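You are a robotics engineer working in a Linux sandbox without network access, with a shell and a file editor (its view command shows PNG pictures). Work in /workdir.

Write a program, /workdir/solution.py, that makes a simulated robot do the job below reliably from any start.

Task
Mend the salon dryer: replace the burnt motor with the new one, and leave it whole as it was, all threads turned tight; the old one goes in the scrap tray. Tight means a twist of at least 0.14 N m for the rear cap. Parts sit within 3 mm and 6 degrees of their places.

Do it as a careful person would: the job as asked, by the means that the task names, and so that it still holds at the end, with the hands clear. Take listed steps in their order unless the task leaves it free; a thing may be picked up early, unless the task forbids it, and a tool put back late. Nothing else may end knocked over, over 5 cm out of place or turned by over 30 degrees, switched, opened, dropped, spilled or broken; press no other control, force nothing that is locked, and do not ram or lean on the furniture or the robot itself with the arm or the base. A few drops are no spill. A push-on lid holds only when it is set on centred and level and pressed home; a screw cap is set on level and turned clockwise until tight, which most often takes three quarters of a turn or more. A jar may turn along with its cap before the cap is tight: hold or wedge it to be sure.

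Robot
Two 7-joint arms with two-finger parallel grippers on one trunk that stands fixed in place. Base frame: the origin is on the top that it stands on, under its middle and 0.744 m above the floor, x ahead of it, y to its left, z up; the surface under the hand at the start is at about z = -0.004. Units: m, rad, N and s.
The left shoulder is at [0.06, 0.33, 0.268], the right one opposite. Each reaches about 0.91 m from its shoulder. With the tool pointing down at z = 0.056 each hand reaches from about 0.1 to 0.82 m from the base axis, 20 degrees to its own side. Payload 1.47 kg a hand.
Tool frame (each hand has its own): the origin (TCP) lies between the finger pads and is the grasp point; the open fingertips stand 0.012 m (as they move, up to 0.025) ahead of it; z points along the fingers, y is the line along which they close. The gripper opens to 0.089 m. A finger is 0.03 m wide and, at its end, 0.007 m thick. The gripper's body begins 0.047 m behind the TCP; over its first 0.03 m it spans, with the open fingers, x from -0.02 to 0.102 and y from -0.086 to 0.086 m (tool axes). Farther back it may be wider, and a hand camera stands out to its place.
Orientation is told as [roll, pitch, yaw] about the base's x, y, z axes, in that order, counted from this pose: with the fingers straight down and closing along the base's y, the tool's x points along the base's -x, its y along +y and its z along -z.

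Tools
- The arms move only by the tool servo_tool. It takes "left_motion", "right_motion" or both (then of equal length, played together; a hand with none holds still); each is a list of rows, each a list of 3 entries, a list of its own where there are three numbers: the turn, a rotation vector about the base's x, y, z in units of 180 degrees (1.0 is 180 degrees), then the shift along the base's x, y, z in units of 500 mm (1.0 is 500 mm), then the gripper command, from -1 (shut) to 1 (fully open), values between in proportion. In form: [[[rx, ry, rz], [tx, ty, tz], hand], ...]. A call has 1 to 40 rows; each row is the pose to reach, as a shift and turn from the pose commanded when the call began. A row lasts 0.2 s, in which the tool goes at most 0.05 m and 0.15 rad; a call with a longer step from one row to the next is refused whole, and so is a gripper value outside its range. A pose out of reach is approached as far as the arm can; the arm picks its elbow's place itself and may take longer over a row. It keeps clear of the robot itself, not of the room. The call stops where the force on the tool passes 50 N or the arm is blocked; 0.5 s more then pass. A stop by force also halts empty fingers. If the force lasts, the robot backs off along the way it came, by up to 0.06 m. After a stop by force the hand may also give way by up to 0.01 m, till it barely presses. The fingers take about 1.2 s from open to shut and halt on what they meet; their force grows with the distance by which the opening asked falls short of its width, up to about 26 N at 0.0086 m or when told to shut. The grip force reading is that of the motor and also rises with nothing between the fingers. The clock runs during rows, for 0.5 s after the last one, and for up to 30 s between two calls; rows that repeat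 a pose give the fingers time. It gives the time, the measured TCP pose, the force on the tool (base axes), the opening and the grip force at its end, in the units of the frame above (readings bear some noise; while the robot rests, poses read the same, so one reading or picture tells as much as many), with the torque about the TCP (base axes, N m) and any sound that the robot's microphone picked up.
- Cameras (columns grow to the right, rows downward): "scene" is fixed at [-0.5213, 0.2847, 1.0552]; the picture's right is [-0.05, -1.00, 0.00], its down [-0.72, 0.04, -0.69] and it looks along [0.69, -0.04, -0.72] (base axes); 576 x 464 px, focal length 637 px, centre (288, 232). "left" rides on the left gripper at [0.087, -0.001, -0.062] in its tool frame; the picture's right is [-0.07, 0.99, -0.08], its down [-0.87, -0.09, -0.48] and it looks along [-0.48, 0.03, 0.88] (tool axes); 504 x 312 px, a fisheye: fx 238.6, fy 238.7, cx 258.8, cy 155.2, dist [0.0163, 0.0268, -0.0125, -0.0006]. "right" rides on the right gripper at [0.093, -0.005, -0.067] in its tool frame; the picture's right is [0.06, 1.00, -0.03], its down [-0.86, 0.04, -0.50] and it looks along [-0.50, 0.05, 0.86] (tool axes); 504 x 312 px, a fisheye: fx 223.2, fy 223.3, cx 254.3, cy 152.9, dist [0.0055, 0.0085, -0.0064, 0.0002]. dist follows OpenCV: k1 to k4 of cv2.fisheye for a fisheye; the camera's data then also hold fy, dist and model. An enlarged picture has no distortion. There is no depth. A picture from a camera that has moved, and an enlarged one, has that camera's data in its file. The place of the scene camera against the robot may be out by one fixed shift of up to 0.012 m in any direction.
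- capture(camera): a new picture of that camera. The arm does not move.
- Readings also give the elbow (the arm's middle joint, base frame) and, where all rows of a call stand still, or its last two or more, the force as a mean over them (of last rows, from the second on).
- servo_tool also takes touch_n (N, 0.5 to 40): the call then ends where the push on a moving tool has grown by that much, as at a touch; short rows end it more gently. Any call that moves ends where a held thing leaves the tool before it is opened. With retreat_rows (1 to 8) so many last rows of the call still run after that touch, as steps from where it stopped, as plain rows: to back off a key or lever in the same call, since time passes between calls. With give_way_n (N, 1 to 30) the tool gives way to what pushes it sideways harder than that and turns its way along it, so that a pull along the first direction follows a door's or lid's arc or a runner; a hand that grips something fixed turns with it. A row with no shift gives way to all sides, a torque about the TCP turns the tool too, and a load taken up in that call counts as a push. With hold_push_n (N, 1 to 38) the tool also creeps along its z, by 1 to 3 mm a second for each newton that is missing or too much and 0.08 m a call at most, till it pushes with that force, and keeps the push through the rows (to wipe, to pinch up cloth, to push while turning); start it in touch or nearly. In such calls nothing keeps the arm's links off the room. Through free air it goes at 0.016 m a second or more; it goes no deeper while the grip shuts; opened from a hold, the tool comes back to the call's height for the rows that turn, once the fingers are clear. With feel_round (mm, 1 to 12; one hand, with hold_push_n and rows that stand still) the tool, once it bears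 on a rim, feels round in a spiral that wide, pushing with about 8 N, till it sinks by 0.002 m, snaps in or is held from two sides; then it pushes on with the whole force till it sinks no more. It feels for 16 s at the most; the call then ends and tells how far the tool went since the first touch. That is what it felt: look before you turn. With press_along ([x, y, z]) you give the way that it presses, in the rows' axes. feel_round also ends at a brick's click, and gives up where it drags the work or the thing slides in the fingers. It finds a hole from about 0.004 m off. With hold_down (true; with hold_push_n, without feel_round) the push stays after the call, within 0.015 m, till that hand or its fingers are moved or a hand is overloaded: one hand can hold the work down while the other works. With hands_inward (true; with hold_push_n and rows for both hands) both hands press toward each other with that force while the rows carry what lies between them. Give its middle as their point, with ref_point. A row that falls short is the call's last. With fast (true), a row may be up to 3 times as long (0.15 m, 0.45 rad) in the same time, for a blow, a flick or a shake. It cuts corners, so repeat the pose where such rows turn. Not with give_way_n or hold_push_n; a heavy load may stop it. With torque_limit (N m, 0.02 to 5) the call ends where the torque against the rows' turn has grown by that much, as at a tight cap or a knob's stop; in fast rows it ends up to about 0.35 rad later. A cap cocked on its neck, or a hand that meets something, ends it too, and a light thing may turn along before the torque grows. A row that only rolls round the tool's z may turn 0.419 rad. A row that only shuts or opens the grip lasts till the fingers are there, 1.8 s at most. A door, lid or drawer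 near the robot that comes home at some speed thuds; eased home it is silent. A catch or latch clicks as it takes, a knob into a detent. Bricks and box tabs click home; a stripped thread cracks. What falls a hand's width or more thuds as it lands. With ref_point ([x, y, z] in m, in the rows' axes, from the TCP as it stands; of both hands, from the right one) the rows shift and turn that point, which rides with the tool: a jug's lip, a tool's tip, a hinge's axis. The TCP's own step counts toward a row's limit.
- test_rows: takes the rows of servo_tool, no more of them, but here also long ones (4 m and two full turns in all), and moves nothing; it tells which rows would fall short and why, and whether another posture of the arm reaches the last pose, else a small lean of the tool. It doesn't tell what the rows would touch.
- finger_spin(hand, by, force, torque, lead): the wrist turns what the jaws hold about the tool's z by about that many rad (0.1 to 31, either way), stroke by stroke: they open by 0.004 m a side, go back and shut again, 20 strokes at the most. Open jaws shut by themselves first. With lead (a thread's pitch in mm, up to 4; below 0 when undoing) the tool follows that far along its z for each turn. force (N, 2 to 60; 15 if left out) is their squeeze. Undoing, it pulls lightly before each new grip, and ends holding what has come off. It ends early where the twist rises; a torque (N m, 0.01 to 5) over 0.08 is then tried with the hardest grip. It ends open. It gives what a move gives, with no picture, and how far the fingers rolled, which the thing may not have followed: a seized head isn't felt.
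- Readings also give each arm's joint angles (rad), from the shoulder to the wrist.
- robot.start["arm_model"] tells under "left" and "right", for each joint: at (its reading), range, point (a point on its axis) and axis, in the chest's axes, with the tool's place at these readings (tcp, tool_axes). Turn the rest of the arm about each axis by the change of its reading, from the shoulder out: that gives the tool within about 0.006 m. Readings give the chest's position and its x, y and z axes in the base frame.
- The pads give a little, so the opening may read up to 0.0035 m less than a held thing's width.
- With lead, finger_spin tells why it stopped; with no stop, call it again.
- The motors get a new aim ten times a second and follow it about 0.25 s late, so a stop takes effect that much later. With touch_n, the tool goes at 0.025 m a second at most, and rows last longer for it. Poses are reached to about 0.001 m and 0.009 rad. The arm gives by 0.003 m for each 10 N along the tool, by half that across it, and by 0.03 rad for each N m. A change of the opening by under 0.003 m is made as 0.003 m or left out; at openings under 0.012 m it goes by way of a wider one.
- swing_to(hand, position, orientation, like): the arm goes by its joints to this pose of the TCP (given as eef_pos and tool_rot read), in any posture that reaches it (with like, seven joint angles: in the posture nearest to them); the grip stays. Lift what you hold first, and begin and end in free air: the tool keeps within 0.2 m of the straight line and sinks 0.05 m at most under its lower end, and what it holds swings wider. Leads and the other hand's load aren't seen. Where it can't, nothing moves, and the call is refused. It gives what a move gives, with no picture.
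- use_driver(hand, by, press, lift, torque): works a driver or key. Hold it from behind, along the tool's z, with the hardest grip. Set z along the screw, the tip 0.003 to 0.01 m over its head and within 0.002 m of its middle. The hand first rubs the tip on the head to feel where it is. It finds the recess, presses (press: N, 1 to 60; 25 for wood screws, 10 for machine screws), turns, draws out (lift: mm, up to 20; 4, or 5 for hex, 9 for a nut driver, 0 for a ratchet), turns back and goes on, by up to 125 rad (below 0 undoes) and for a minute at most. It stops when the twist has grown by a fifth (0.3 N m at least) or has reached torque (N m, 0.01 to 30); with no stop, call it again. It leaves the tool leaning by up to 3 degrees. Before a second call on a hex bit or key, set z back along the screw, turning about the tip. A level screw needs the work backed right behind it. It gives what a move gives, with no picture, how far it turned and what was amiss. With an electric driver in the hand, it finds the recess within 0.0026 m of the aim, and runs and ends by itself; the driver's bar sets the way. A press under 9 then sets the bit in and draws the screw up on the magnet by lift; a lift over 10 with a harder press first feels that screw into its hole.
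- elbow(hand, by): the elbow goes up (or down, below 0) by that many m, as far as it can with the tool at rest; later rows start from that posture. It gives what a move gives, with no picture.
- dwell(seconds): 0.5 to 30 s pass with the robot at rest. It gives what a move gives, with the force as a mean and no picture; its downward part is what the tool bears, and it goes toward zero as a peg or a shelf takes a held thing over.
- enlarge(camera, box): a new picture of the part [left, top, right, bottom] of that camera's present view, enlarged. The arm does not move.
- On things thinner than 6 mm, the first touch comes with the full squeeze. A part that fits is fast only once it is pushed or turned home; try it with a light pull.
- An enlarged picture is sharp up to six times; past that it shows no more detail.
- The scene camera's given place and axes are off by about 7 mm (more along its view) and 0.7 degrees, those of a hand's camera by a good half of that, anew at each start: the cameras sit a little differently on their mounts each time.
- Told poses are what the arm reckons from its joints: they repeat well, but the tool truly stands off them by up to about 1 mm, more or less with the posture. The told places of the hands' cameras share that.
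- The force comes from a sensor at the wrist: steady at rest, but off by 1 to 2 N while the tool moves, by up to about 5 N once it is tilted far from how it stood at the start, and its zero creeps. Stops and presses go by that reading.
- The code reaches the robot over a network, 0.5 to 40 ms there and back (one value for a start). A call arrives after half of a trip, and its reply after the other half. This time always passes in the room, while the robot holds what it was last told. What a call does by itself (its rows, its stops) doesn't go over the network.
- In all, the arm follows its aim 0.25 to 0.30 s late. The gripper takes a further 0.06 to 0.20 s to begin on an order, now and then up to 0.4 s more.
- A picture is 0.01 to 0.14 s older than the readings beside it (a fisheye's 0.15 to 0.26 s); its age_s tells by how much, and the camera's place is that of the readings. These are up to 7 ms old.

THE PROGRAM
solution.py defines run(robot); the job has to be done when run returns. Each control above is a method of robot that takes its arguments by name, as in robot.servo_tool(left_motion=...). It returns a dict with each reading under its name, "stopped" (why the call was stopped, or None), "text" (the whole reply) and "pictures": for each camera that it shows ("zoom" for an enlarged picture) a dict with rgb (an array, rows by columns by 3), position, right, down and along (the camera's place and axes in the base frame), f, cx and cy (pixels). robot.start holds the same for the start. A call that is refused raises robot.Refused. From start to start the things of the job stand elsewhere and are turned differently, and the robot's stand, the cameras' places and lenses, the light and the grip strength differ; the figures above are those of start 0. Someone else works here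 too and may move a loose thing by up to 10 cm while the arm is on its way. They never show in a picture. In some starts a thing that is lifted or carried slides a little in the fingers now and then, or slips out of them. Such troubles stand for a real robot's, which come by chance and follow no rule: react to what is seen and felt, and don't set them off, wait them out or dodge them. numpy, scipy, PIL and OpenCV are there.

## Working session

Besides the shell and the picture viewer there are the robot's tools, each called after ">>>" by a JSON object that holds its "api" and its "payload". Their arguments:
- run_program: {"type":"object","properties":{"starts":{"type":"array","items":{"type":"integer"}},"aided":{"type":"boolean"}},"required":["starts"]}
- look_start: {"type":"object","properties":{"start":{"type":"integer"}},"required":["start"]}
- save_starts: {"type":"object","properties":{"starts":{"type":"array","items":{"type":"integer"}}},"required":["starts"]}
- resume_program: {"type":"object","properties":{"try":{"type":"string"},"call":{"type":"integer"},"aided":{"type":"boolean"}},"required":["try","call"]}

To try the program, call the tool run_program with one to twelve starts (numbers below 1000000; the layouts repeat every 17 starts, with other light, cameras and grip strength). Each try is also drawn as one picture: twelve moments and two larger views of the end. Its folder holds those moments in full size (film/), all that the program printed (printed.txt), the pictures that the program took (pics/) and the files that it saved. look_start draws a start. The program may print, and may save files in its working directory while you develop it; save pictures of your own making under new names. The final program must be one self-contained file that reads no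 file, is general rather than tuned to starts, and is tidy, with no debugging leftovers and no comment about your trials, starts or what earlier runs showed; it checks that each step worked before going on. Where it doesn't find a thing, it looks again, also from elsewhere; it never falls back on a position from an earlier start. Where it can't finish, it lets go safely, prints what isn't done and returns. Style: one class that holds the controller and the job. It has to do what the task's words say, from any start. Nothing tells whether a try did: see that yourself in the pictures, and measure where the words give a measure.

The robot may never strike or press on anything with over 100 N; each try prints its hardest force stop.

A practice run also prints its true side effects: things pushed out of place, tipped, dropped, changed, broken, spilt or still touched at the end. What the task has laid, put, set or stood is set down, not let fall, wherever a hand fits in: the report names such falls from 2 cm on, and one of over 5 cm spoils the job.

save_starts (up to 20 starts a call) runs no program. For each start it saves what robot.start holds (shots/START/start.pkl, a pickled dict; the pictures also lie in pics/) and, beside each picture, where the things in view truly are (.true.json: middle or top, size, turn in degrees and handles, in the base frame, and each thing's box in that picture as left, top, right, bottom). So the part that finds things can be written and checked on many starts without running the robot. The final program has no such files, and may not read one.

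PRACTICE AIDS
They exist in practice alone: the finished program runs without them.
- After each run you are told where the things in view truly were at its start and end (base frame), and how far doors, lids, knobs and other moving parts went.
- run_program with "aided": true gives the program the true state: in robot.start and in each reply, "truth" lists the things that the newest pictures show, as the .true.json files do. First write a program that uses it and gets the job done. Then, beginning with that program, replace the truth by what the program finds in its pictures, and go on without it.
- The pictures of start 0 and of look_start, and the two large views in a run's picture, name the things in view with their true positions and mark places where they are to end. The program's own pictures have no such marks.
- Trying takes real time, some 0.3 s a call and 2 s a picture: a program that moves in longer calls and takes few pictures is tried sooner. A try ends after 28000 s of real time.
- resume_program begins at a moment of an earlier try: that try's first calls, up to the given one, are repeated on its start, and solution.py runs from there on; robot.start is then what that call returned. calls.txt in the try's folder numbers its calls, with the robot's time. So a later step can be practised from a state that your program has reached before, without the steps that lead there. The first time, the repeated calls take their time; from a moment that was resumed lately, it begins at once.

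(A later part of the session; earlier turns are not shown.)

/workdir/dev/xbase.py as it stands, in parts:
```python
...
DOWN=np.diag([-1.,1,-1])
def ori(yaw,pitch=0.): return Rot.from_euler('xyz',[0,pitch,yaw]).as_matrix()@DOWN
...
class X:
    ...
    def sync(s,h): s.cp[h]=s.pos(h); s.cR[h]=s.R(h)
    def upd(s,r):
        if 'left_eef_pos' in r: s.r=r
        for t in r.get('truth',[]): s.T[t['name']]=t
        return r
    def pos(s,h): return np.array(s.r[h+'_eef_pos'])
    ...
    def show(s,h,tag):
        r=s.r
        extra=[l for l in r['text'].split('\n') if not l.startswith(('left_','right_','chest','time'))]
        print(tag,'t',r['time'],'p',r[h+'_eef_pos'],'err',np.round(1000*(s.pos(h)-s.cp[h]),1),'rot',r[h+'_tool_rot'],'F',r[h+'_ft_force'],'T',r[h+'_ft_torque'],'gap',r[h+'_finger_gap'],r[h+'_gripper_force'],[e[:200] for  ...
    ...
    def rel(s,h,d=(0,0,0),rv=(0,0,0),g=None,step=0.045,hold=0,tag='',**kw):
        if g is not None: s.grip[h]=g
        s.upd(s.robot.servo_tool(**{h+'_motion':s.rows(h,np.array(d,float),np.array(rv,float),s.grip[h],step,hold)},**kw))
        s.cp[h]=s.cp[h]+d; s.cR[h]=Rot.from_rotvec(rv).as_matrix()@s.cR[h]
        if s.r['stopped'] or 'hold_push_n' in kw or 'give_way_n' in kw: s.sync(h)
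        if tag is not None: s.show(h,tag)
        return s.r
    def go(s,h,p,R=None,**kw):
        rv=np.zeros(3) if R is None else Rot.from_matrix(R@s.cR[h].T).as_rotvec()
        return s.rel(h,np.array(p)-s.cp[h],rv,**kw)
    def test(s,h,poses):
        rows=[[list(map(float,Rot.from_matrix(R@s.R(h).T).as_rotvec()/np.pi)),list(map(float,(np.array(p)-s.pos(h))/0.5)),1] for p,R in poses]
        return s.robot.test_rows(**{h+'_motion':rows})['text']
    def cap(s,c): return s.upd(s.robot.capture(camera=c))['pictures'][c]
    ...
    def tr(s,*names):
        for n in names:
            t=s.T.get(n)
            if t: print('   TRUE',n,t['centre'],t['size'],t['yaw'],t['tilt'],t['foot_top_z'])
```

View /workdir/view/a.png

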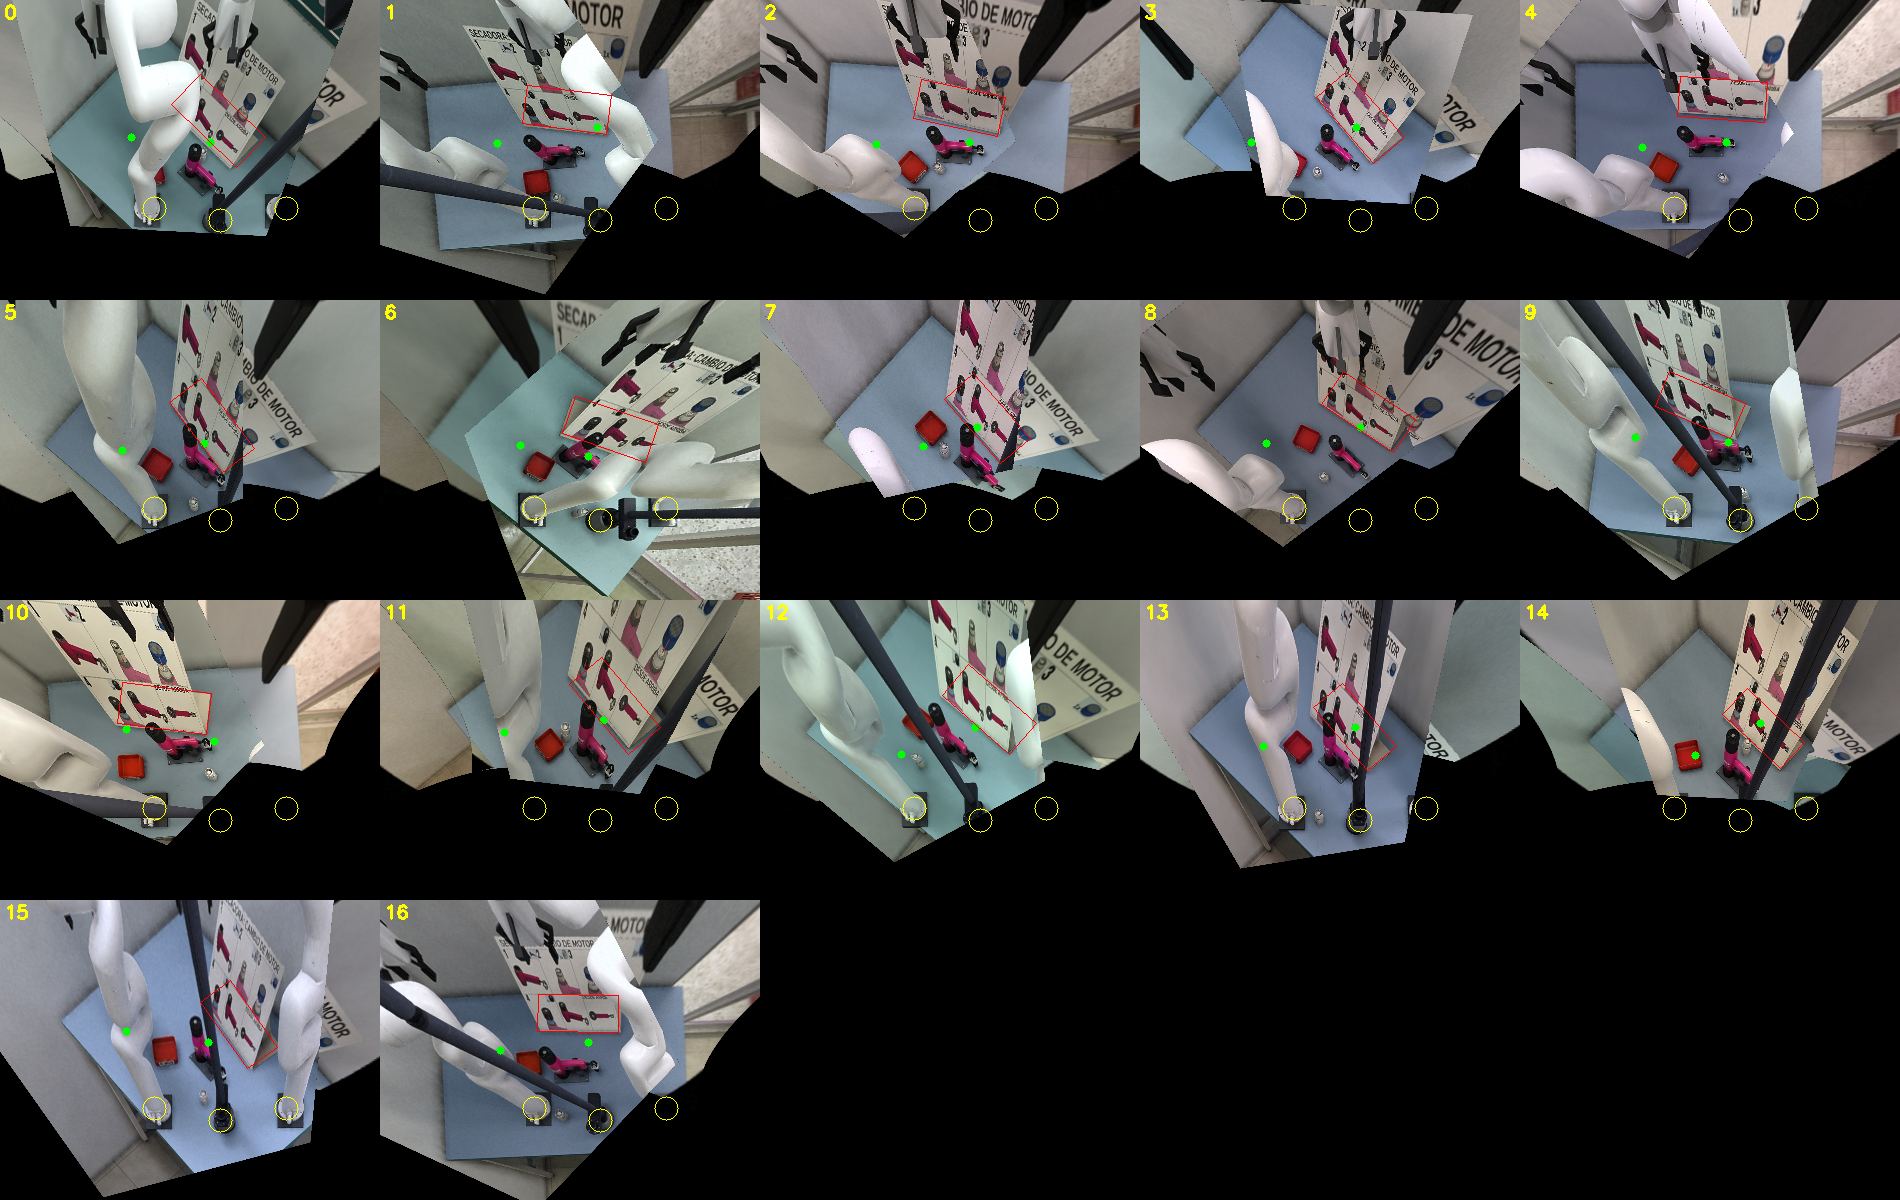

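```bash
cd /workdir/dev; cat >> xbase.py <<'E'
SH={'left':np.array([0.06,0.33]),'right':np.array([0.06,-0.33])}
def polar_path(x,h,p,psi,tilt=0,n=6,zt=0.2):
    p0=x.cp[h];e=Rot.from_matrix(x.cR[h]@DOWN).as_euler('xyz')
    d0=p0[:2]-SH[h];d1=np.array(p[:2])-SH[h]
    a0,a1=np.arctan2(d0[1],d0[0]),np.arctan2(d1[1],d1[0])
    s0=np.array([np.linalg.norm(d0),a0,p0[2],(e[2]-a0)%(2*np.pi),e[1]]);s1=np.array([np.linalg.norm(d1),a1,zt,psi,tilt])
    out=[]
    for k in range(1,n+1):
        r,a,z,ps,t=s0+(s1-s0)*k/n
        out.append((np.array([*(SH[h]+r*np.array([np.cos(a),np.sin(a)])),z]),ori(a+ps,t)))
    out.append((np.array(p),out[-1][1]))
    return out
E
cat > x1.py <<'E'
import re
def run(robot):
    x=X(robot)
    x.go('right',[0.26,-0.12,0.42],ori(-0.0),tag='park');print(x.r['right_joint angles'],x.r['right_elbow'])
    x.go('left',[0.32,0.52,0.38],ori(-0.3),tag='park');print(x.r['left_joint angles'],x.r['left_elbow'])
    t0=time.time()
    for p in [(0.012,0.199),(0.036,0.107),(0.115,-0.006),(0.107,0.205),(0.192,0.321),(0.235,0.308),(0.076,0.135),(0.104,0.1)]:
        for h in ['left','right']:
            for psi in [0.4,1.57,2.4,3.14,3.9,4.71,5.9]:
                t=x.test(h,polar_path(x,h,[*p,0.045],psi))
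                print(p,h,psi,t.replace('hand would fall short: ','')[:330])
    print(time.time()-t0)
E
cat xbase.py x1.py > ../solution.py
```

```text
(no output)
```

>>> {"api": "run_program", "payload": {"starts": [16], "aided": true}}

```text
start 16: the program ran to its end; ended at 4 s after 114 calls; force stops 0; side effects: none; picture: runs/008_start16/film.png
truly, at the start (base frame, m): new motor middle [0.012, 0.199, 0.021], turned -126.0 degrees; lint filter middle [0.234, 0.199, 0.119], turned -88.0 degrees; rear cap middle [0.234, 0.199, 0.119], turned 88.0 degrees; scrap top [0.275, 0.366, 0.002], turned -84.0 degrees; leaflet middle [0.533, 0.109, 0.126], turned -91.0 degrees; salon dryer middle [0.237, 0.12, 0.056], turned -88.0 degrees; scrap tray middle [0.275, 0.366, 0.011], turned -84.0 degrees
truly, at the end (base frame, m): new motor middle [0.012, 0.199, 0.021], turned -126.0 degrees; lint filter middle [0.234, 0.199, 0.119], turned -88.0 degrees; rear cap middle [0.234, 0.199, 0.119], turned 88.0 degrees; scrap top [0.275, 0.366, 0.002], turned -84.0 degrees; scrap tray middle [0.275, 0.366, 0.011], turned -84.0 degrees
 is at the shoulder); short by 0.009 m and 0.646 rad; another posture of the arm reaches the last pose)
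(0.076, 0.135) right 1.57 right row 6, 7 (row 6: the arm would meet the other arm; short by 0.063 m and 5.009 rad; another posture of the arm reaches the last pose)
(0.076, 0.135) right 2.4 right row 6 (row 6: the arm would meet the other arm; short by 0.031 m and 0.157 rad; another posture of the arm reaches the last pose)
(0.076, 0.135) right 3.14 right row 5, 6, 7 (row 5: the arm would meet the other arm; short by 0.027 m and 0.105 rad; another posture of the arm reaches the last pose)
(0.076, 0.135) right 3.9 every row is in reach
(0.076, 0.135) right 4.71 right row 6 (row 6: the arm would meet the other arm; short by 0.004 m and 0.0 rad; another posture of the arm reaches the last pose)
(0.076, 0.135) right 5.9 right row 6 (row 6: the arm would meet the other arm; short by 0.009 m and 0.017 rad; another posture of the arm reaches the last pose)
(0.104, 0.1) left 0.4 left row 3, 4, 5, 6, 7 (row 3: the arm would meet the robot's body; short by 0.025 m and 1.257 rad; another posture of the arm reaches the last pose)
(0.104, 0.1) left 1.57 left row 4, 5, 6, 7 (row 4: the arm would meet the robot's body; short by 0.033 m and 1.815 rad; another posture of the arm reaches the last pose)
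(0.104, 0.1) left 2.4 left row 4, 5, 6, 7 (row 4: the arm would meet the robot's body; short by 0.03 m and 1.71 rad; another posture of the arm reaches the last pose)
(0.104, 0.1) left 3.14 left row 5, 6, 7 (row 5: the arm would meet the robot's body; short by 0.039 m and 2.374 rad; another posture of the arm reaches the last pose)
(0.104, 0.1) left 3.9 left row 6, 7 (row 6: joint 2, 7 at its end (1 is at the shoulder); short by 0.039 m and 2.443 rad; another posture of the arm reaches the last pose)
(0.104, 0.1) left 4.71 every row is in reach
(0.104, 0.1) left 5.9 every row is in reach
(0.104, 0.1) right 0.4 right row 5, 6, 7 (row 5: joint 1, 7 at its end (1 is at the shoulder); short by 0.006 m and 0.489 rad; another posture of the arm reaches the last pose)
(0.104, 0.1) right 1.57 right row 6, 7 (row 6: joint 1, 7 at its end (1 is at the shoulder); short by 0.012 m and 0.995 rad; another posture of the arm reaches the last pose)
(0.104, 0.1) right 2.4 every row is in reach
(0.104, 0.1) right 3.14 every row is in reach
(0.104, 0.1) right 3.9 every row is in reach
(0.104, 0.1) right 4.71 every row is in reach
(0.104, 0.1) right 5.9 every row is in reach
56.03514051437378
```

```bash
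cd /workdir; python3 - <<'E'
import glob,re
L=open(sorted(glob.glob('runs/*'))[-1]+'/printed.txt').read().split('\n')
print(L[1],L[3])
D={}
for l in L[4:]:
    m=re.match(r'(\(.*?\) \w+) ([\d.]+) (.*)',l)
    if not m: continue
    t=m[3]
    if 'every row' in t: s='OK'
    else:
        k=re.search(r'\(row (\d+): (.*?); short by ([\d.]+)',t)
        s=f"r{k[1]}:{k[2].replace('the arm would meet ','')[:14]}" + ('+P' if 'another posture' in t or 'other posture' in t else '')+('+L' if 'lean' in t else '') if k else t[:30]
    D.setdefault(m[1],[]).append(s)
for k,v in D.items(): print(k,' | '.join(v))
E
```

```text
[0.766, -0.574, 0.028, 2.005, 0.016, 1.709, -2.349] [-0.0242, -0.4091, 0.542] [-0.948, -0.524, 0.222, 2.075, 0.11, 1.581, 2.082] [0.0099, 0.2401, 0.5473]
(0.012, 0.199) left r3:the robot's bo | r6:the robot's bo | r4:the robot's bo+P | r4:the robot's bo+P | r5:the robot's bo+P | r6:the robot's bo | r6:the robot's bo
(0.012, 0.199) right r5:the other arm | r5:the other arm | r4:the other arm | r4:the other arm | r5:the other arm | r5:the other arm | r5:the other arm
(0.036, 0.107) left r3:the robot's bo+P | r4:the robot's bo+P | r4:the robot's bo+P | r5:the robot's bo+P | r6:joint 2, 7 at +P | OK | OK
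(0.036, 0.107) right r5:joint 1, 7 at +P | OK | OK | r5:the other arm+P | OK | OK | r7:the robot's bo
(0.115, -0.006) left r3:the robot's bo+P | r4:the robot's bo | r4:the robot's bo+P | r5:the robot's bo+P | r6:the robot's bo+P | OK | OK
(0.115, -0.006) right r5:joint 1, 7 at +P | r6:joint 1, 7 at +P | OK | OK | OK | r7:the robot's bo | OK
(0.107, 0.205) left r3:the robot's bo | r4:the robot's bo | r4:the robot's bo+P | r5:the robot's bo+P | r6:the robot's bo+P | r6:the robot's bo | r6:the robot's bo
(0.107, 0.205) right r5:the other arm | r5:the other arm | r6:the other arm | r5:the other arm | r5:the other arm | r5:the other arm | r5:the other arm
(0.192, 0.321) left r4:the robot's bo | r5:the robot's bo | r6:the robot's bo+P | r7:joint 2, 4 at +P | r7:joint 2, 4 at +P | r6:the robot's bo | r6:the robot's bo
(0.192, 0.321) right r5:the other arm | r6:the other arm | r5:the other arm | r5:the other arm | r5:the other arm | r5:the other arm | r5:the other arm
(0.235, 0.308) left r4:joint 2, 7 at +P | r5:the robot's bo+P | r6:the robot's bo+P | OK | OK | r7:the robot's bo+P | r7:joint 4, 7 at +P
(0.235, 0.308) right r5:joint 7 at its+P | r6:the other arm | r7:the other arm+P | r6:the other arm+P | r6:the other arm+P | r5:the other arm | OK
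(0.076, 0.135) left r3:the robot's bo+P | r4:the robot's bo+P | r4:the robot's bo+P | r5:the robot's bo+P | r6:the robot's bo+P | OK | r7:joint 4, 7 at +P
(0.076, 0.135) right r5:joint 1, 7 at +P | r6:the other arm+P | r6:the other arm+P | r5:the other arm+P | OK | r6:the other arm+P | r6:the other arm+P
(0.104, 0.1) left r3:the robot's bo+P | r4:the robot's bo+P | r4:the robot's bo+P | r5:the robot's bo+P | r6:joint 2, 7 at +P | OK | OK
(0.104, 0.1) right r5:joint 1, 7 at +P | r6:joint 1, 7 at +P | OK | OK | OK | OK | OK
```

```bash
cd /workdir/dev; cat >> xbase.py <<'E'
class Arm:
    def __init__(s,m,chest):
        s.at=np.array(m['at']);s.lim=np.array(m['range']);s.pt=np.array(m['point'])+chest;s.ax=np.array(m['axis']);s.ax/=np.linalg.norm(s.ax,axis=1)[:,None]
        s.tcp=np.array(m['tcp'])+chest;s.R=np.array(m['tool_axes']).T
    def fk(s,q):
        R=np.eye(3);t=np.zeros(3);P=[];A=[]
        for p,a,M in zip(s.pt,s.ax,Rot.from_rotvec(s.ax*(np.array(q)-s.at)[:,None]).as_matrix()):
            P.append(R@p+t);A.append(R@a);t=t+R@(p-M@p);R=R@M
        return R@s.tcp+t,R@s.R,np.array(P),np.array(A)
    def ik(s,p,R):
        d=np.array(p)-s.pt[0];az=np.arctan2(d[1],d[0])
        q=np.array([az*s.ax[0,2],-0.2,0,2.2,0,1.1,0])
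        _,R0,_,A=s.fk(q); q[6]=Rot.from_matrix(R@R0.T).as_rotvec()@A[6]
        for i in range(60):
            t,R0,P,A=s.fk(q)
            e=np.r_[p-t,0.3*Rot.from_matrix(R@R0.T).as_rotvec(),-0.3*q[2]]
            if np.abs(e).max()<1e-5: q[6]=(q[6]+np.pi)%(2*np.pi)-np.pi; return q
            J=np.vstack([np.cross(A,t-P).T,0.3*A.T,0.3*np.eye(7)[2]])
            dq=np.linalg.solve(J.T@J+1e-5*np.eye(7),J.T@e); q+=dq*min(1,0.4/np.abs(dq).max())
        return None
def swing(x,h,p,R,tag='swing'):
    a=Arm(x.robot.start['arm_model'][h],np.array([0,0,0.268]));q=a.ik(np.array(p),R)
    t0=time.time()
    x.upd(x.robot.swing_to(hand=h,position=list(map(float,p)),orientation=list(map(float,Rot.from_matrix(R@DOWN).as_euler('xyz'))),like=list(map(float,q))))
    x.cp[h]=np.array(p,float);x.cR[h]=R
    if tag: x.show(h,tag);print('   like',q,'got',x.r[h+'_joint angles'],round(time.time()-t0,1))
def azim(h,p): d=np.array(p[:2])-SH[h]; return np.arctan2(d[1],d[0])
def roll(x,h,a,dz=0,step=0.4,tag='roll',**kw):
    n=int(np.ceil(abs(a)/step))
    rows=[[[0,0,a*k/n/np.pi],[0,0,dz*k/n/0.5],x.grip[h]] for k in range(1,n+1)]
    x.upd(x.robot.servo_tool(**{h+'_motion':rows},**kw))
    x.cp[h]=x.cp[h]+[0,0,dz];x.cR[h]=Rot.from_rotvec([0,0,a]).as_matrix()@x.cR[h]
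    if x.r['stopped'] or 'hold_push_n' in kw: x.sync(h)
    if tag: x.show(h,tag); print('    ',x.r[h+'_joint angles'])
E
cat > x1.py <<'E'
def run(robot):
    x=X(robot);h='left'
    c=np.array(x.T['rear cap']['centre']); top=x.T['rear cap']['foot_top_z'][1]
    x.rel('right',(0,0,0.42-x.pos('right')[2]),tag=None)
    swing(x,'right',[0.24,-0.12,0.45],ori(0.0))
    az=azim(h,c)
    swing(x,h,[c[0],c[1],0.3],ori(az+np.pi-2.1))
    x.go(h,[c[0],c[1],top+0.03],tag='above',g=0.7)
    x.go(h,[c[0],c[1],top-0.006],tag=None,touch_n=8)
    for k in range(2):
        x.rel(h,g=-1,tag=None)
        for i in range(2): x.rel(h,rv=(0,0,0.02),hold=2,tag='break' if k==0 else None)
        roll(x,h,4.16,0.0022,step=0.14);x.tr('rear cap')
        if k==0: x.rel(h,g=0.7,tag=None);roll(x,h,-4.2)
    x.rel(h,(0,0,0.045),touch_n=5,tag='lift'); x.tr('lint filter')
    def park(p):
        x.go(h,[*p,0.19],tag=None);x.go(h,[*p,0.06],tag=None);x.go(h,[*p,0.0],touch_n=3,tag=None);x.rel(h,g=0.7,tag=None);x.go(h,[*p,0.19],tag=None)
        swing(x,h,[c[0],c[1],0.19],ori(az+np.pi+1.5),tag=None)
    park([0.42,0.42])
    x.cap(h);top=x.T['lint filter']['foot_top_z'][1]
    x.go(h,[c[0],c[1],top+0.03],tag=None)
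    x.go(h,[c[0],c[1],top+0.005],tag=None,touch_n=5)
    x.rel(h,g=-1,tag='fgrip')
    for k in range(4): x.rel(h,(0,0,0.0015),tag='flift',hold=2)
    x.rel(h,(0,0,0.03),touch_n=8,tag='flift')
    park([0.42,0.52])
    x.cap(h);top=x.T['burnt motor']['foot_top_z'][1];x.tr('burnt motor','salon dryer')
    x.go(h,[c[0],c[1],top+0.03],tag=None)
    x.go(h,[c[0],c[1],top+0.009],tag=None,touch_n=5)
    x.rel(h,g=-1,tag='mgrip')
    for k in range(12):
        x.rel(h,(0,0,0.003),tag=None,hold=2); print('MP',x.r['left_ft_force'],x.T['salon dryer']['tilt'],x.T['salon dryer']['foot_top_z'],x.T['burnt motor']['foot_top_z'],x.r['left_finger_gap'],x.r['stopped'])
E
cat xbase.py x1.py > ../solution.py
```

```text
(no output)
```

>>> {"api": "run_program", "payload": {"starts": [2], "aided": true}}

```text
start 2: the program crashed; ended at 69 s after 38 calls; force stops 1, the hardest at 87 N; side effects: hd body was pushed out of place; picture: runs/009_start2/film.png
truly, at the start (base frame, m): new motor middle [0.233, 0.208, 0.02], turned -109.0 degrees; lint filter middle [0.322, 0.18, 0.12], turned -94.0 degrees; rear cap middle [0.322, 0.18, 0.118], turned -94.0 degrees; scrap top [0.24, 0.345, 0.001], turned -43.0 degrees; salon dryer middle [0.317, 0.099, 0.055], turned -94.0 degrees; leaflet middle [0.56, 0.102, 0.133], turned -102.0 degrees; scrap tray middle [0.24, 0.345, 0.011], turned -43.0 degrees
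truly, at the end (base frame, m): new motor middle [0.233, 0.208, 0.02], turned -109.0 degrees; rear cap middle [0.43, 0.411, 0.118], turned 7.0 degrees; scrap top [0.24, 0.345, 0.001], turned -43.0 degrees; salon dryer middle [0.411, 0.335, 0.048], turned -104.0 degrees; scrap tray middle [0.24, 0.345, 0.011], turned -43.0 degrees; leaflet middle [0.56, 0.102, 0.133], turned -102.0 degrees
3, 0.922, 1.696]
   TRUE rear cap [0.322, 0.18, 0.12] [0.058, 0.058, 0.037] 147.0 0 [0.102, 0.139]
roll t 26.7 p [0.3215, 0.1798, 0.1329] err [-0.5 -0.2 -0.3] rot [-0.003, -0.003, 0.52] F [0.0, -0.2, -0.1] T [0.02, 0.02, 0.0] gap 0.0756 0.1 []
     [0.552, -0.449, -0.031, 2.765, -0.019, 0.822, -2.084]
roll t 37.5 p [0.322, 0.1799, 0.1353] err [ 0.  -0.1 -0.1] rot [-0.002, 0.003, -1.56] F [-0.2, -0.5, -0.1] T [0.05, -0.02, 0.02] gap 0.0579 27.1 []
     [-0.241, -0.604, 0.775, 2.73, 0.511, 0.941, 1.698]
   TRUE rear cap [0.322, 0.18, 0.122] [0.058, 0.058, 0.037] 28.0 0 [0.104, 0.141]
lift t 38.5 p [0.322, 0.1802, 0.1353] err [0. 0. 0.] rot [0.0, 0.003, -1.562] F [-0.3, -0.3, -1.0] T [0.09, -0.11, 0.01] gap 0.0579 27.2 ["stopped in row 1 (left hand): the force on the tool changed by as much as was asked; the commanded pose now lies on the row's line, as far along as the tool got"]
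   TRUE lint filter [0.322, 0.18, 0.12] [0.047, 0.047, 0.021] -93.0 0 [0.109, 0.131]
fgrip t 51.5 p [0.322, 0.1803, 0.1331] err [0.  0.3 0.1] rot [-0.002, 0.0, -2.162] F [0.0, -0.2, -0.1] T [0.03, 0.01, 0.01] gap 0.0 22.6 ['stops so far: 1, the hardest at 87 N']
flift t 52.7 p [0.3219, 0.1799, 0.134] err [-0.1 -0.1 -0.5] rot [-0.002, 0.0, -2.162] F [-0.2, -0.4, -0.5] T [0.07, -0.03, 0.0] gap 0.0 22.2 ['stops so far: 1, the hardest at 87 N']
flift t 53.9 p [0.322, 0.1798, 0.1362] err [ 0.  -0.2  0.2] rot [-0.002, 0.0, -2.162] F [-0.3, -0.1, -0.1] T [0.02, -0.03, 0.0] gap 0.0 22.5 ['stops so far: 1, the hardest at 87 N']
flift t 55.1 p [0.3222, 0.1799, 0.1381] err [ 0.2 -0.1  0.6] rot [-0.002, 0.0, -2.162] F [-0.5, -0.1, -0.1] T [0.01, -0.07, 0.0] gap 0.0 22.4 ['stops so far: 1, the hardest at 87 N']
flift t 56.2 p [0.3222, 0.1799, 0.139] err [ 0.2 -0.1  0. ] rot [-0.002, 0.0, -2.162] F [-0.1, 0.0, -0.1] T [0.0, -0.01, 0.0] gap 0.0 22.3 ['stops so far: 1, the hardest at 87 N']
flift t 58.0 p [0.3217, 0.1805, 0.1689] err [-0.3  0.5 -0.1] rot [-0.002, 0.0, -2.162] F [-0.4, 0.0, -0.4] T [0.0, -0.07, 0.0] gap 0.0 22.2 ['stops so far: 1, the hardest at 87 N']
Traceback (most recent call last):
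  File "solution.py", line 130, in run
    x.cap(h);top=x.T['burnt motor']['foot_top_z'][1];x.tr('burnt motor','salon dryer')
                 ~~~^^^^^^^^^^^^^^^
KeyError: 'burnt motor'
```

```bash
cd /workdir; head -22 $(ls -d runs/*|tail -1)/printed.txt
```

```text
swing t 2.8 p [0.2398, -0.1203, 0.4496] err [-0.2 -0.3 -0.4] rot [0.002, -0.002, -0.002] F [0.1, 0.0, -0.1] T [0.0, 0.01, 0.01] gap 0.0888 0.1 []
   like [ 0.8624 -0.5735 -0.      1.9122 -0.0001  1.8027 -2.2793] got [0.862, -0.578, 0.0, 1.916, -0.002, 1.799, -2.276] 0.9
swing t 8.7 p [0.3218, 0.1799, 0.2996] err [-0.2 -0.1 -0.4] rot [0.002, -0.002, 0.525] F [-0.4, 0.0, -0.2] T [-0.01, -0.05, 0.0] gap 0.0888 0.0 []
   like [ 0.52   -0.6113 -0.      2.3799  0.0001  1.373  -2.0999] got [0.543, -0.611, -0.016, 2.381, -0.01, 1.374, -2.084] 2.8
above t 9.8 p [0.3213, 0.1804, 0.1671] err [-0.7  0.4  0.1] rot [0.004, 0.0, 0.522] F [-0.1, -0.3, -0.2] T [0.04, -0.02, 0.0] gap 0.0759 0.0 []
break t 15.0 p [0.3216, 0.1798, 0.1313] err [-0.4 -0.2  0.3] rot [0.005, -0.002, 0.534] F [-1.0, -0.5, 0.4] T [0.12, -0.03, -0.18] gap 0.0576 27.4 []
break t 16.1 p [0.3215, 0.1798, 0.1313] err [-0.5 -0.2  0.3] rot [0.005, -0.002, 0.557] F [-0.6, -0.2, -0.2] T [0.08, -0.04, -0.24] gap 0.0576 26.8 []
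roll t 22.7 p [0.3224, 0.1804, 0.1333] err [0.4 0.4 0.1] rot [0.005, -0.002, -1.562] F [0.0, 0.3, 0.0] T [0.11, -0.2, -0.03] gap 0.0576 26.7 []
     [-0.23, -0.6, 0.768, 2.738, 0.513, 0.922, 1.696]
   TRUE rear cap [0.322, 0.18, 0.12] [0.058, 0.058, 0.037] 147.0 0 [0.102, 0.139]
roll t 26.7 p [0.3215, 0.1798, 0.1329] err [-0.5 -0.2 -0.3] rot [-0.003, -0.003, 0.52] F [0.0, -0.2, -0.1] T [0.02, 0.02, 0.0] gap 0.0756 0.1 []
     [0.552, -0.449, -0.031, 2.765, -0.019, 0.822, -2.084]
roll t 37.5 p [0.322, 0.1799, 0.1353] err [ 0.  -0.1 -0.1] rot [-0.002, 0.003, -1.56] F [-0.2, -0.5, -0.1] T [0.05, -0.02, 0.02] gap 0.0579 27.1 []
     [-0.241, -0.604, 0.775, 2.73, 0.511, 0.941, 1.698]
   TRUE rear cap [0.322, 0.18, 0.122] [0.058, 0.058, 0.037] 28.0 0 [0.104, 0.141]
lift t 38.5 p [0.322, 0.1802, 0.1353] err [0. 0. 0.] rot [0.0, 0.003, -1.562] F [-0.3, -0.3, -1.0] T [0.09, -0.11, 0.01] gap 0.0579 27.2 ["stopped in row 1 (left hand): the force on the tool changed by as much as was asked; the commanded pose now lies on the row's line, as far along as the tool got"]
   TRUE lint filter [0.322, 0.18, 0.12] [0.047, 0.047, 0.021] -93.0 0 [0.109, 0.131]
fgrip t 51.5 p [0.322, 0.1803, 0.1331] err [0.  0.3 0.1] rot [-0.002, 0.0, -2.162] F [0.0, -0.2, -0.1] T [0.03, 0.01, 0.01] gap 0.0 22.6 ['stops so far: 1, the hardest at 87 N']
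flift t 52.7 p [0.3219, 0.1799, 0.134] err [-0.1 -0.1 -0.5] rot [-0.002, 0.0, -2.162] F [-0.2, -0.4, -0.5] T [0.07, -0.03, 0.0] gap 0.0 22.2 ['stops so far: 1, the hardest at 87 N']
flift t 53.9 p [0.322, 0.1798, 0.1362] err [ 0.  -0.2  0.2] rot [-0.002, 0.0, -2.162] F [-0.3, -0.1, -0.1] T [0.02, -0.03, 0.0] gap 0.0 22.5 ['stops so far: 1, the hardest at 87 N']
flift t 55.1 p [0.3222, 0.1799, 0.1381] err [ 0.2 -0.1  0.6] rot [-0.002, 0.0, -2.162] F [-0.5, -0.1, -0.1] T [0.01, -0.07, 0.0] gap 0.0 22.4 ['stops so far: 1, the hardest at 87 N']
flift t 56.2 p [0.3222, 0.1799, 0.139] err [ 0.2 -0.1  0. ] rot [-0.002, 0.0, -2.162] F [-0.1, 0.0, -0.1] T [0.0, -0.01, 0.0] gap 0.0 22.3 ['stops so far: 1, the hardest at 87 N']
```

```bash
cd /workdir/dev; sed -i 's/np.pi-2.1/np.pi-2.6/; s/roll(x,h,4.16,0.0022,step=0.14)/roll(x,h,5.16,0.0025,step=0.14,tag=None)/; s/roll(x,h,-4.2)/roll(x,h,-5.2,tag=None)/' x1.py; cat xbase.py x1.py > ../solution.py; cat >> ../solution.py <<'E'
    print(' '*1600)
E
```

```text
(no output)
```

>>> {"api": "run_program", "payload": {"starts": [2,3,5,6,9], "aided": true}}

```text
start 2: the program crashed; ended at 76 s after 38 calls; force stops 0; side effects: hd body was pushed out of place; picture: runs/010_start2/film.png
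truly, at the start (base frame, m): new motor middle [0.233, 0.208, 0.02], turned -109.0 degrees; lint filter middle [0.322, 0.18, 0.12], turned -94.0 degrees; rear cap middle [0.322, 0.18, 0.118], turned -94.0 degrees; scrap top [0.24, 0.345, 0.001], turned -43.0 degrees; salon dryer middle [0.317, 0.099, 0.055], turned -94.0 degrees; leaflet middle [0.56, 0.102, 0.133], turned -102.0 degrees; scrap tray middle [0.24, 0.345, 0.011], turned -43.0 degrees
truly, at the end (base frame, m): new motor middle [0.233, 0.208, 0.02], turned -109.0 degrees; lint filter middle [0.379, 0.327, 0.116], turned -81.0 degrees; rear cap middle [0.379, 0.328, 0.119], turned 130.0 degrees; scrap top [0.24, 0.345, 0.001], turned -43.0 degrees; salon dryer middle [0.392, 0.251, 0.048], turned -80.0 degrees; scrap tray middle [0.24, 0.345, 0.011], turned -43.0 degrees; leaflet middle [0.56, 0.102, 0.133], turned -102.0 degrees
0.0, 0.0, 0.024] F [-0.1, -0.1, -0.1] T [0.02, 0.0, 0.01] gap 0.0888 0.0 []
   like [ 0.5199 -0.6113 -0.      2.3799  0.0001  1.373  -2.6   ] got [0.562, -0.613, -0.031, 2.379, -0.019, 1.374, -2.576] 3.5
above t 10.4 p [0.3216, 0.1799, 0.1671] err [-0.4 -0.1  0.1] rot [0.002, 0.003, 0.023] F [-0.6, -0.1, 0.0] T [0.02, -0.09, 0.0] gap 0.0759 0.0 []
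break t 15.5 p [0.3214, 0.18, 0.1311] err [-0.6  0.   0.1] rot [0.0, 0.0, 0.032] F [-1.7, -0.6, 0.4] T [0.03, -0.06, -0.25] gap 0.0576 26.9 []
break t 16.7 p [0.3217, 0.1801, 0.1311] err [-0.3  0.1  0.1] rot [-0.002, 0.002, 0.051] F [-2.4, -1.9, 0.1] T [-0.06, 0.0, -0.25] gap 0.0576 26.8 []
   TRUE rear cap [0.322, 0.179, 0.121] [0.058, 0.058, 0.037] -156.0 0 [0.102, 0.139]
   TRUE rear cap [0.322, 0.179, 0.123] [0.058, 0.058, 0.037] 143.0 0 [0.105, 0.142]
lift t 42.4 p [0.3221, 0.18, 0.1362] err [0. 0. 0.] rot [0.007, 0.003, -1.059] F [-0.9, -0.1, -0.9] T [0.14, -0.04, 0.0] gap 0.0573 26.8 ["stopped in row 1 (left hand): the force on the tool changed by as much as was asked; the commanded pose now lies on the row's line, as far along as the tool got"]
   TRUE lint filter [0.322, 0.18, 0.12] [0.047, 0.047, 0.021] -93.0 0 [0.109, 0.131]
fgrip t 57.3 p [0.322, 0.1801, 0.133] err [0.  0.1 0. ] rot [-0.002, 0.0, -2.157] F [-0.2, 0.1, -0.1] T [-0.02, -0.03, 0.01] gap 0.0 21.8 []
flift t 58.5 p [0.3221, 0.1798, 0.1348] err [ 0.1 -0.2  0.3] rot [-0.002, 0.0, -2.157] F [-0.5, 0.0, -0.4] T [0.01, -0.07, 0.01] gap 0.0 21.9 []
flift t 59.7 p [0.3221, 0.1797, 0.1361] err [ 0.1 -0.3  0.1] rot [-0.002, 0.0, -2.157] F [-0.7, 0.1, -0.1] T [-0.02, -0.1, 0.01] gap 0.0 22.2 []
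flift t 60.8 p [0.3223, 0.1797, 0.138] err [ 0.3 -0.3  0.5] rot [-0.002, 0.0, -2.157] F [-0.4, -0.1, 0.0] T [0.02, -0.04, 0.01] gap 0.0 22.1 []
flift t 62.0 p [0.3223, 0.1797, 0.1389] err [ 0.3 -0.3 -0.1] rot [-0.002, 0.0, -2.157] F [-0.3, 0.2, -0.3] T [-0.02, -0.03, 0.0] gap 0.0 22.0 []
flift t 63.8 p [0.3216, 0.1805, 0.1696] err [-0.4  0.5  0.6] rot [-0.002, 0.0, -2.157] F [-0.3, 0.0, -0.3] T [0.01, -0.03, 0.0] gap 0.0 21.9 []
Traceback (most recent call last):
  File "solution.py", line 130, in run
    x.cap(h);top=x.T['burnt motor']['foot_top_z'][1];x.tr('burnt motor','salon dryer')
                 ~~~^^^^^^^^^^^^^^^
KeyError: 'burnt motor'

start 3: the program ran to its end; ended at 97 s after 53 calls; force stops 0; side effects: hd body was pushed out of place; hd burnt is still touched; picture: runs/010_start3/film.png
truly, at the start (base frame, m): new motor middle [0.226, 0.195, 0.014], turned 29.0 degrees; lint filter middle [0.356, 0.145, 0.109], turned -128.0 degrees; rear cap middle [0.356, 0.145, 0.108], turned -10.0 degrees; scrap top [0.274, 0.311, -0.003], turned -120.0 degrees; leaflet middle [0.514, -0.002, 0.131], turned -139.0 degrees; salon dryer middle [0.309, 0.085, 0.048], turned -128.0 degrees; scrap tray middle [0.274, 0.311, 0.005], turned -120.0 degrees
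truly, at the end (base frame, m): new motor middle [0.226, 0.195, 0.014], turned 29.0 degrees; lint filter middle [0.42, 0.519, 0.003], turned -128.0 degrees; rear cap middle [0.42, 0.419, 0.01], turned -134.0 degrees; burnt motor middle [0.356, 0.145, 0.128], turned -128.0 degrees; scrap top [0.274, 0.311, -0.003], turned -120.0 degrees; salon dryer middle [0.311, 0.087, 0.075], turned -128.0 degrees; leaflet middle [0.514, -0.002, 0.131], turned -139.0 degrees; scrap tray middle [0.274, 0.311, 0.005], turned -120.0 degrees
.1238] err [0.2 0.4 0.8] rot [0.0, -0.002, -2.198] F [-0.1, 0.0, 0.2] T [-0.02, -0.04, 0.02] gap 0.0357 24.2 []
MP [-0.9, -0.2, -2.9] 1 [-0.004, 0.101] [0.072, 0.115] 0.0357 None
MP [-1.4, -1.0, -4.0] 1 [-0.003, 0.103] [0.075, 0.118] 0.0357 None
MP [-0.6, -1.0, -3.1] 2 [-0.001, 0.107] [0.078, 0.122] 0.0357 None
MP [-1.3, -0.6, -3.5] 2 [0.0, 0.109] [0.081, 0.124] 0.0357 None
MP [-0.5, -0.7, -4.1] 3 [0.002, 0.113] [0.085, 0.128] 0.0357 None
MP [-1.2, -0.6, -3.4] 3 [0.005, 0.116] [0.088, 0.132] 0.0357 None
MP [-0.6, 0.1, -4.2] 4 [0.003, 0.12] [0.091, 0.135] 0.0357 None
MP [-0.7, 0.0, -4.0] 4 [0.006, 0.122] [0.094, 0.138] 0.0357 None
MP [-0.4, -0.1, -4.6] 4 [0.008, 0.125] [0.097, 0.141] 0.0357 None
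MP [-0.7, -0.1, -4.0] 4 [0.011, 0.128] [0.1, 0.144] 0.0357 None
MP [-0.6, -0.3, -3.8] 4 [0.014, 0.131] [0.103, 0.147] 0.0357 None
MP [-0.4, -0.1, -3.9] 5 [0.016, 0.135] [0.106, 0.15] 0.0357 None

start 5: the program ran to its end; ended at 98 s after 53 calls; force stops 0; side effects: hd burnt is still touched; picture: runs/010_start5/film.png
truly, at the start (base frame, m): new motor middle [0.076, 0.135, 0.017], turned -68.0 degrees; lint filter middle [0.292, 0.141, 0.117], turned -130.0 degrees; rear cap middle [0.292, 0.141, 0.116], turned -12.0 degrees; scrap top [0.272, 0.315, -0.001], turned -123.0 degrees; leaflet middle [0.474, 0.039, 0.133], turned -143.0 degrees; salon dryer middle [0.24, 0.08, 0.053], turned -130.0 degrees; scrap tray middle [0.272, 0.315, 0.008], turned -123.0 degrees
truly, at the end (base frame, m): new motor middle [0.076, 0.135, 0.017], turned -68.0 degrees; rear cap middle [0.42, 0.42, 0.013], turned -136.0 degrees; burnt motor middle [0.292, 0.141, 0.135], turned -130.0 degrees; scrap top [0.272, 0.315, -0.001], turned -123.0 degrees; salon dryer middle [0.24, 0.08, 0.053], turned -130.0 degrees; leaflet middle [0.474, 0.039, 0.133], turned -143.0 degrees; scrap tray middle [0.272, 0.315, 0.008], turned -123.0 degrees
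rr [0.2 0.1 0. ] rot [-0.002, 0.002, -2.325] F [-0.1, 0.1, 0.0] T [-0.01, 0.0, 0.02] gap 0.0372 26.2 []
MP [-0.4, -0.3, -3.2] 1 [-0.002, 0.108] [0.079, 0.124] 0.0372 None
MP [-0.6, -0.8, -3.7] 1 [-0.002, 0.109] [0.082, 0.127] 0.0372 None
MP [-1.1, -0.7, -3.5] 1 [-0.003, 0.109] [0.085, 0.13] 0.0372 None
MP [-1.0, -1.5, -3.7] 1 [-0.001, 0.109] [0.088, 0.133] 0.0372 None
MP [-0.8, -1.6, -3.7] 1 [-0.002, 0.109] [0.091, 0.136] 0.0372 None
MP [-0.5, -1.0, -3.9] 1 [-0.003, 0.109] [0.094, 0.139] 0.0372 None
MP [-0.4, -0.9, -3.5] 1 [-0.003, 0.109] [0.097, 0.142] 0.0372 None
MP [0.5, 0.2, -3.0] 1 [-0.002, 0.108] [0.101, 0.146] 0.0372 None
MP [0.6, -0.1, -1.3] 0 [-0.001, 0.107] [0.104, 0.149] 0.0372 None
MP [0.0, -0.1, -1.1] 0 [-0.001, 0.107] [0.106, 0.151] 0.0372 None
MP [0.2, -0.1, -0.9] 0 [-0.001, 0.107] [0.11, 0.155] 0.0372 None
MP [0.3, 0.1, -1.2] 0 [-0.001, 0.107] [0.113, 0.158] 0.0372 None

start 6: the program ran to its end; ended at 95 s after 53 calls; force stops 0; side effects: hd body was pushed out of place; hd burnt is still touched; picture: runs/010_start6/film.png
truly, at the start (base frame, m): new motor middle [0.036, 0.107, 0.012], turned 162.0 degrees; lint filter middle [0.323, 0.16, 0.107], turned -129.0 degrees; rear cap middle [0.323, 0.16, 0.106], turned -129.0 degrees; scrap top [0.267, 0.302, -0.005], turned -119.0 degrees; salon dryer middle [0.275, 0.101, 0.046], turned -129.0 degrees; leaflet middle [0.454, -0.052, 0.128], turned -109.0 degrees; scrap tray middle [0.267, 0.302, 0.004], turned -119.0 degrees
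truly, at the end (base frame, m): new motor middle [0.036, 0.107, 0.012], turned 162.0 degrees; lint filter middle [0.419, 0.519, 0.001], turned -139.0 degrees; rear cap middle [0.421, 0.421, 0.008], turned 107.0 degrees; burnt motor middle [0.324, 0.16, 0.125], turned -129.0 degrees; scrap top [0.267, 0.302, -0.005], turned -119.0 degrees; salon dryer middle [0.277, 0.103, 0.073], turned -129.0 degrees; scrap tray middle [0.267, 0.302, 0.004], turned -119.0 degrees; leaflet middle [0.454, -0.052, 0.128], turned -109.0 degrees
15] err [-0.2  0.3  0.5] rot [-0.002, -0.002, -2.219] F [-0.2, -0.4, 1.1] T [0.09, 0.03, 0.0] gap 0.0356 27.9 []
MP [0.0, -0.2, -2.6] 1 [-0.006, 0.099] [0.07, 0.113] 0.0356 None
MP [-0.6, -1.2, -3.8] 2 [-0.007, 0.102] [0.073, 0.116] 0.0356 None
MP [-1.4, -1.6, -3.6] 2 [-0.004, 0.106] [0.077, 0.12] 0.0356 None
MP [-0.7, -1.1, -3.4] 2 [-0.003, 0.109] [0.08, 0.123] 0.0356 None
MP [-1.3, -1.0, -3.2] 3 [-0.001, 0.112] [0.084, 0.127] 0.0356 None
MP [-0.7, -1.4, -3.6] 3 [0.001, 0.115] [0.087, 0.13] 0.0356 None
MP [-0.2, -0.3, -4.1] 4 [0.0, 0.117] [0.089, 0.132] 0.0356 None
MP [0.3, -0.3, -3.9] 4 [0.004, 0.121] [0.092, 0.136] 0.0356 None
MP [0.0, -0.5, -4.2] 4 [0.006, 0.123] [0.095, 0.139] 0.0356 None
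MP [-0.2, -0.5, -3.8] 4 [0.009, 0.126] [0.098, 0.141] 0.0356 None
MP [0.1, -0.5, -4.0] 4 [0.012, 0.13] [0.101, 0.145] 0.0356 None
MP [-0.1, -0.5, -4.0] 4 [0.014, 0.132] [0.104, 0.147] 0.0356 None

start 9: the program crashed; ended at 73 s after 38 calls; force stops 0; side effects: hd body tipped; hd body was pushed out of place; picture: runs/010_start9/film.png
truly, at the start (base frame, m): new motor middle [0.115, -0.006, 0.019], turned -85.0 degrees; lint filter middle [0.313, 0.145, 0.12], turned -96.0 degrees; rear cap middle [0.313, 0.145, 0.118], turned -96.0 degrees; scrap top [0.295, 0.278, 0.001], turned -126.0 degrees; salon dryer middle [0.304, 0.064, 0.055], turned -96.0 degrees; leaflet middle [0.574, 0.199, 0.126], turned -113.0 degrees; scrap tray middle [0.295, 0.278, 0.009], turned -126.0 degrees
truly, at the end (base frame, m): new motor middle [0.115, -0.006, 0.019], turned -85.0 degrees; scrap top [0.203, 0.391, 0.001], turned -112.0 degrees; leaflet middle [0.576, 0.198, 0.126], turned -113.0 degrees; scrap tray middle [0.203, 0.391, 0.009], turned -112.0 degrees; salon dryer middle [0.492, 0.372, 0.02], turned -94.0 degrees
 F [-0.1, 0.2, 0.0] T [-0.03, -0.01, 0.01] gap 0.0888 0.1 []
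   like [ 0.6315 -0.5691 -0.      2.352  -0.      1.3586 -2.5998] got [0.637, -0.569, -0.003, 2.353, -0.003, 1.358, -2.601] 3.5
above t 10.2 p [0.3129, 0.1452, 0.167] err [-0.1  0.2  0. ] rot [0.002, 0.002, -0.092] F [-0.1, 0.4, -0.1] T [-0.06, -0.01, 0.0] gap 0.0761 0.1 []
break t 15.2 p [0.3122, 0.145, 0.1311] err [-0.8  0.   0.1] rot [0.004, 0.0, -0.079] F [-1.5, -0.2, 0.4] T [0.0, -0.01, -0.25] gap 0.0581 27.5 []
break t 16.3 p [0.3125, 0.1451, 0.1311] err [-0.5  0.1  0.1] rot [0.001, 0.002, -0.061] F [-2.3, -1.1, 0.5] T [-0.03, 0.06, -0.25] gap 0.0581 27.5 []
   TRUE rear cap [0.312, 0.145, 0.12] [0.058, 0.058, 0.037] -158.0 0 [0.102, 0.139]
   TRUE rear cap [0.313, 0.145, 0.123] [0.058, 0.058, 0.037] 140.0 0 [0.104, 0.141]
lift t 41.5 p [0.3129, 0.1451, 0.1355] err [0. 0. 0.] rot [-0.004, 0.003, -1.173] F [-1.1, 0.5, -0.1] T [0.08, 0.06, -0.02] gap 0.0569 26.8 ["stopped in row 1 (left hand): the force on the tool changed by as much as was asked; the commanded pose now lies on the row's line, as far along as the tool got"]
   TRUE lint filter [0.312, 0.146, 0.12] [0.047, 0.047, 0.021] -96.0 0 [0.109, 0.131]
fgrip t 55.3 p [0.3128, 0.1451, 0.0596] err [-0.2  0.1 -0.4] rot [0.002, -0.002, -2.276] F [0.1, 0.1, 0.1] T [-0.02, 0.02, -0.01] gap 0.0 22.9 []
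flift t 56.4 p [0.3127, 0.1452, 0.0615] err [-0.3  0.2  0. ] rot [0.002, -0.002, -2.274] F [-0.1, -0.1, 0.1] T [0.01, -0.02, -0.01] gap 0.0 22.6 []
flift t 57.5 p [0.313, 0.1452, 0.0624] err [ 0.   0.2 -0.6] rot [0.002, -0.002, -2.274] F [0.0, 0.0, 0.0] T [-0.01, 0.0, -0.01] gap 0.0 22.2 []
flift t 58.7 p [0.313, 0.145, 0.0645] err [0. 0. 0.] rot [0.002, -0.002, -2.276] F [-0.1, 0.1, -0.2] T [-0.02, -0.01, -0.01] gap 0.0 22.8 []
flift t 59.8 p [0.313, 0.1449, 0.0656] err [ 0.  -0.1 -0.4] rot [0.002, -0.002, -2.276] F [-0.1, 0.1, -0.1] T [-0.01, -0.02, -0.01] gap 0.0 22.4 []
flift t 61.5 p [0.3127, 0.145, 0.0962] err [-0.3  0.   0.2] rot [0.002, -0.002, -2.274] F [0.1, 0.0, -0.1] T [0.0, 0.02, -0.01] gap 0.0 22.2 []
Traceback (most recent call last):
  File "solution.py", line 130, in run
    x.cap(h);top=x.T['burnt motor']['foot_top_z'][1];x.tr('burnt motor','salon dryer')
                 ~~~^^^^^^^^^^^^^^^
KeyError: 'burnt motor'
```

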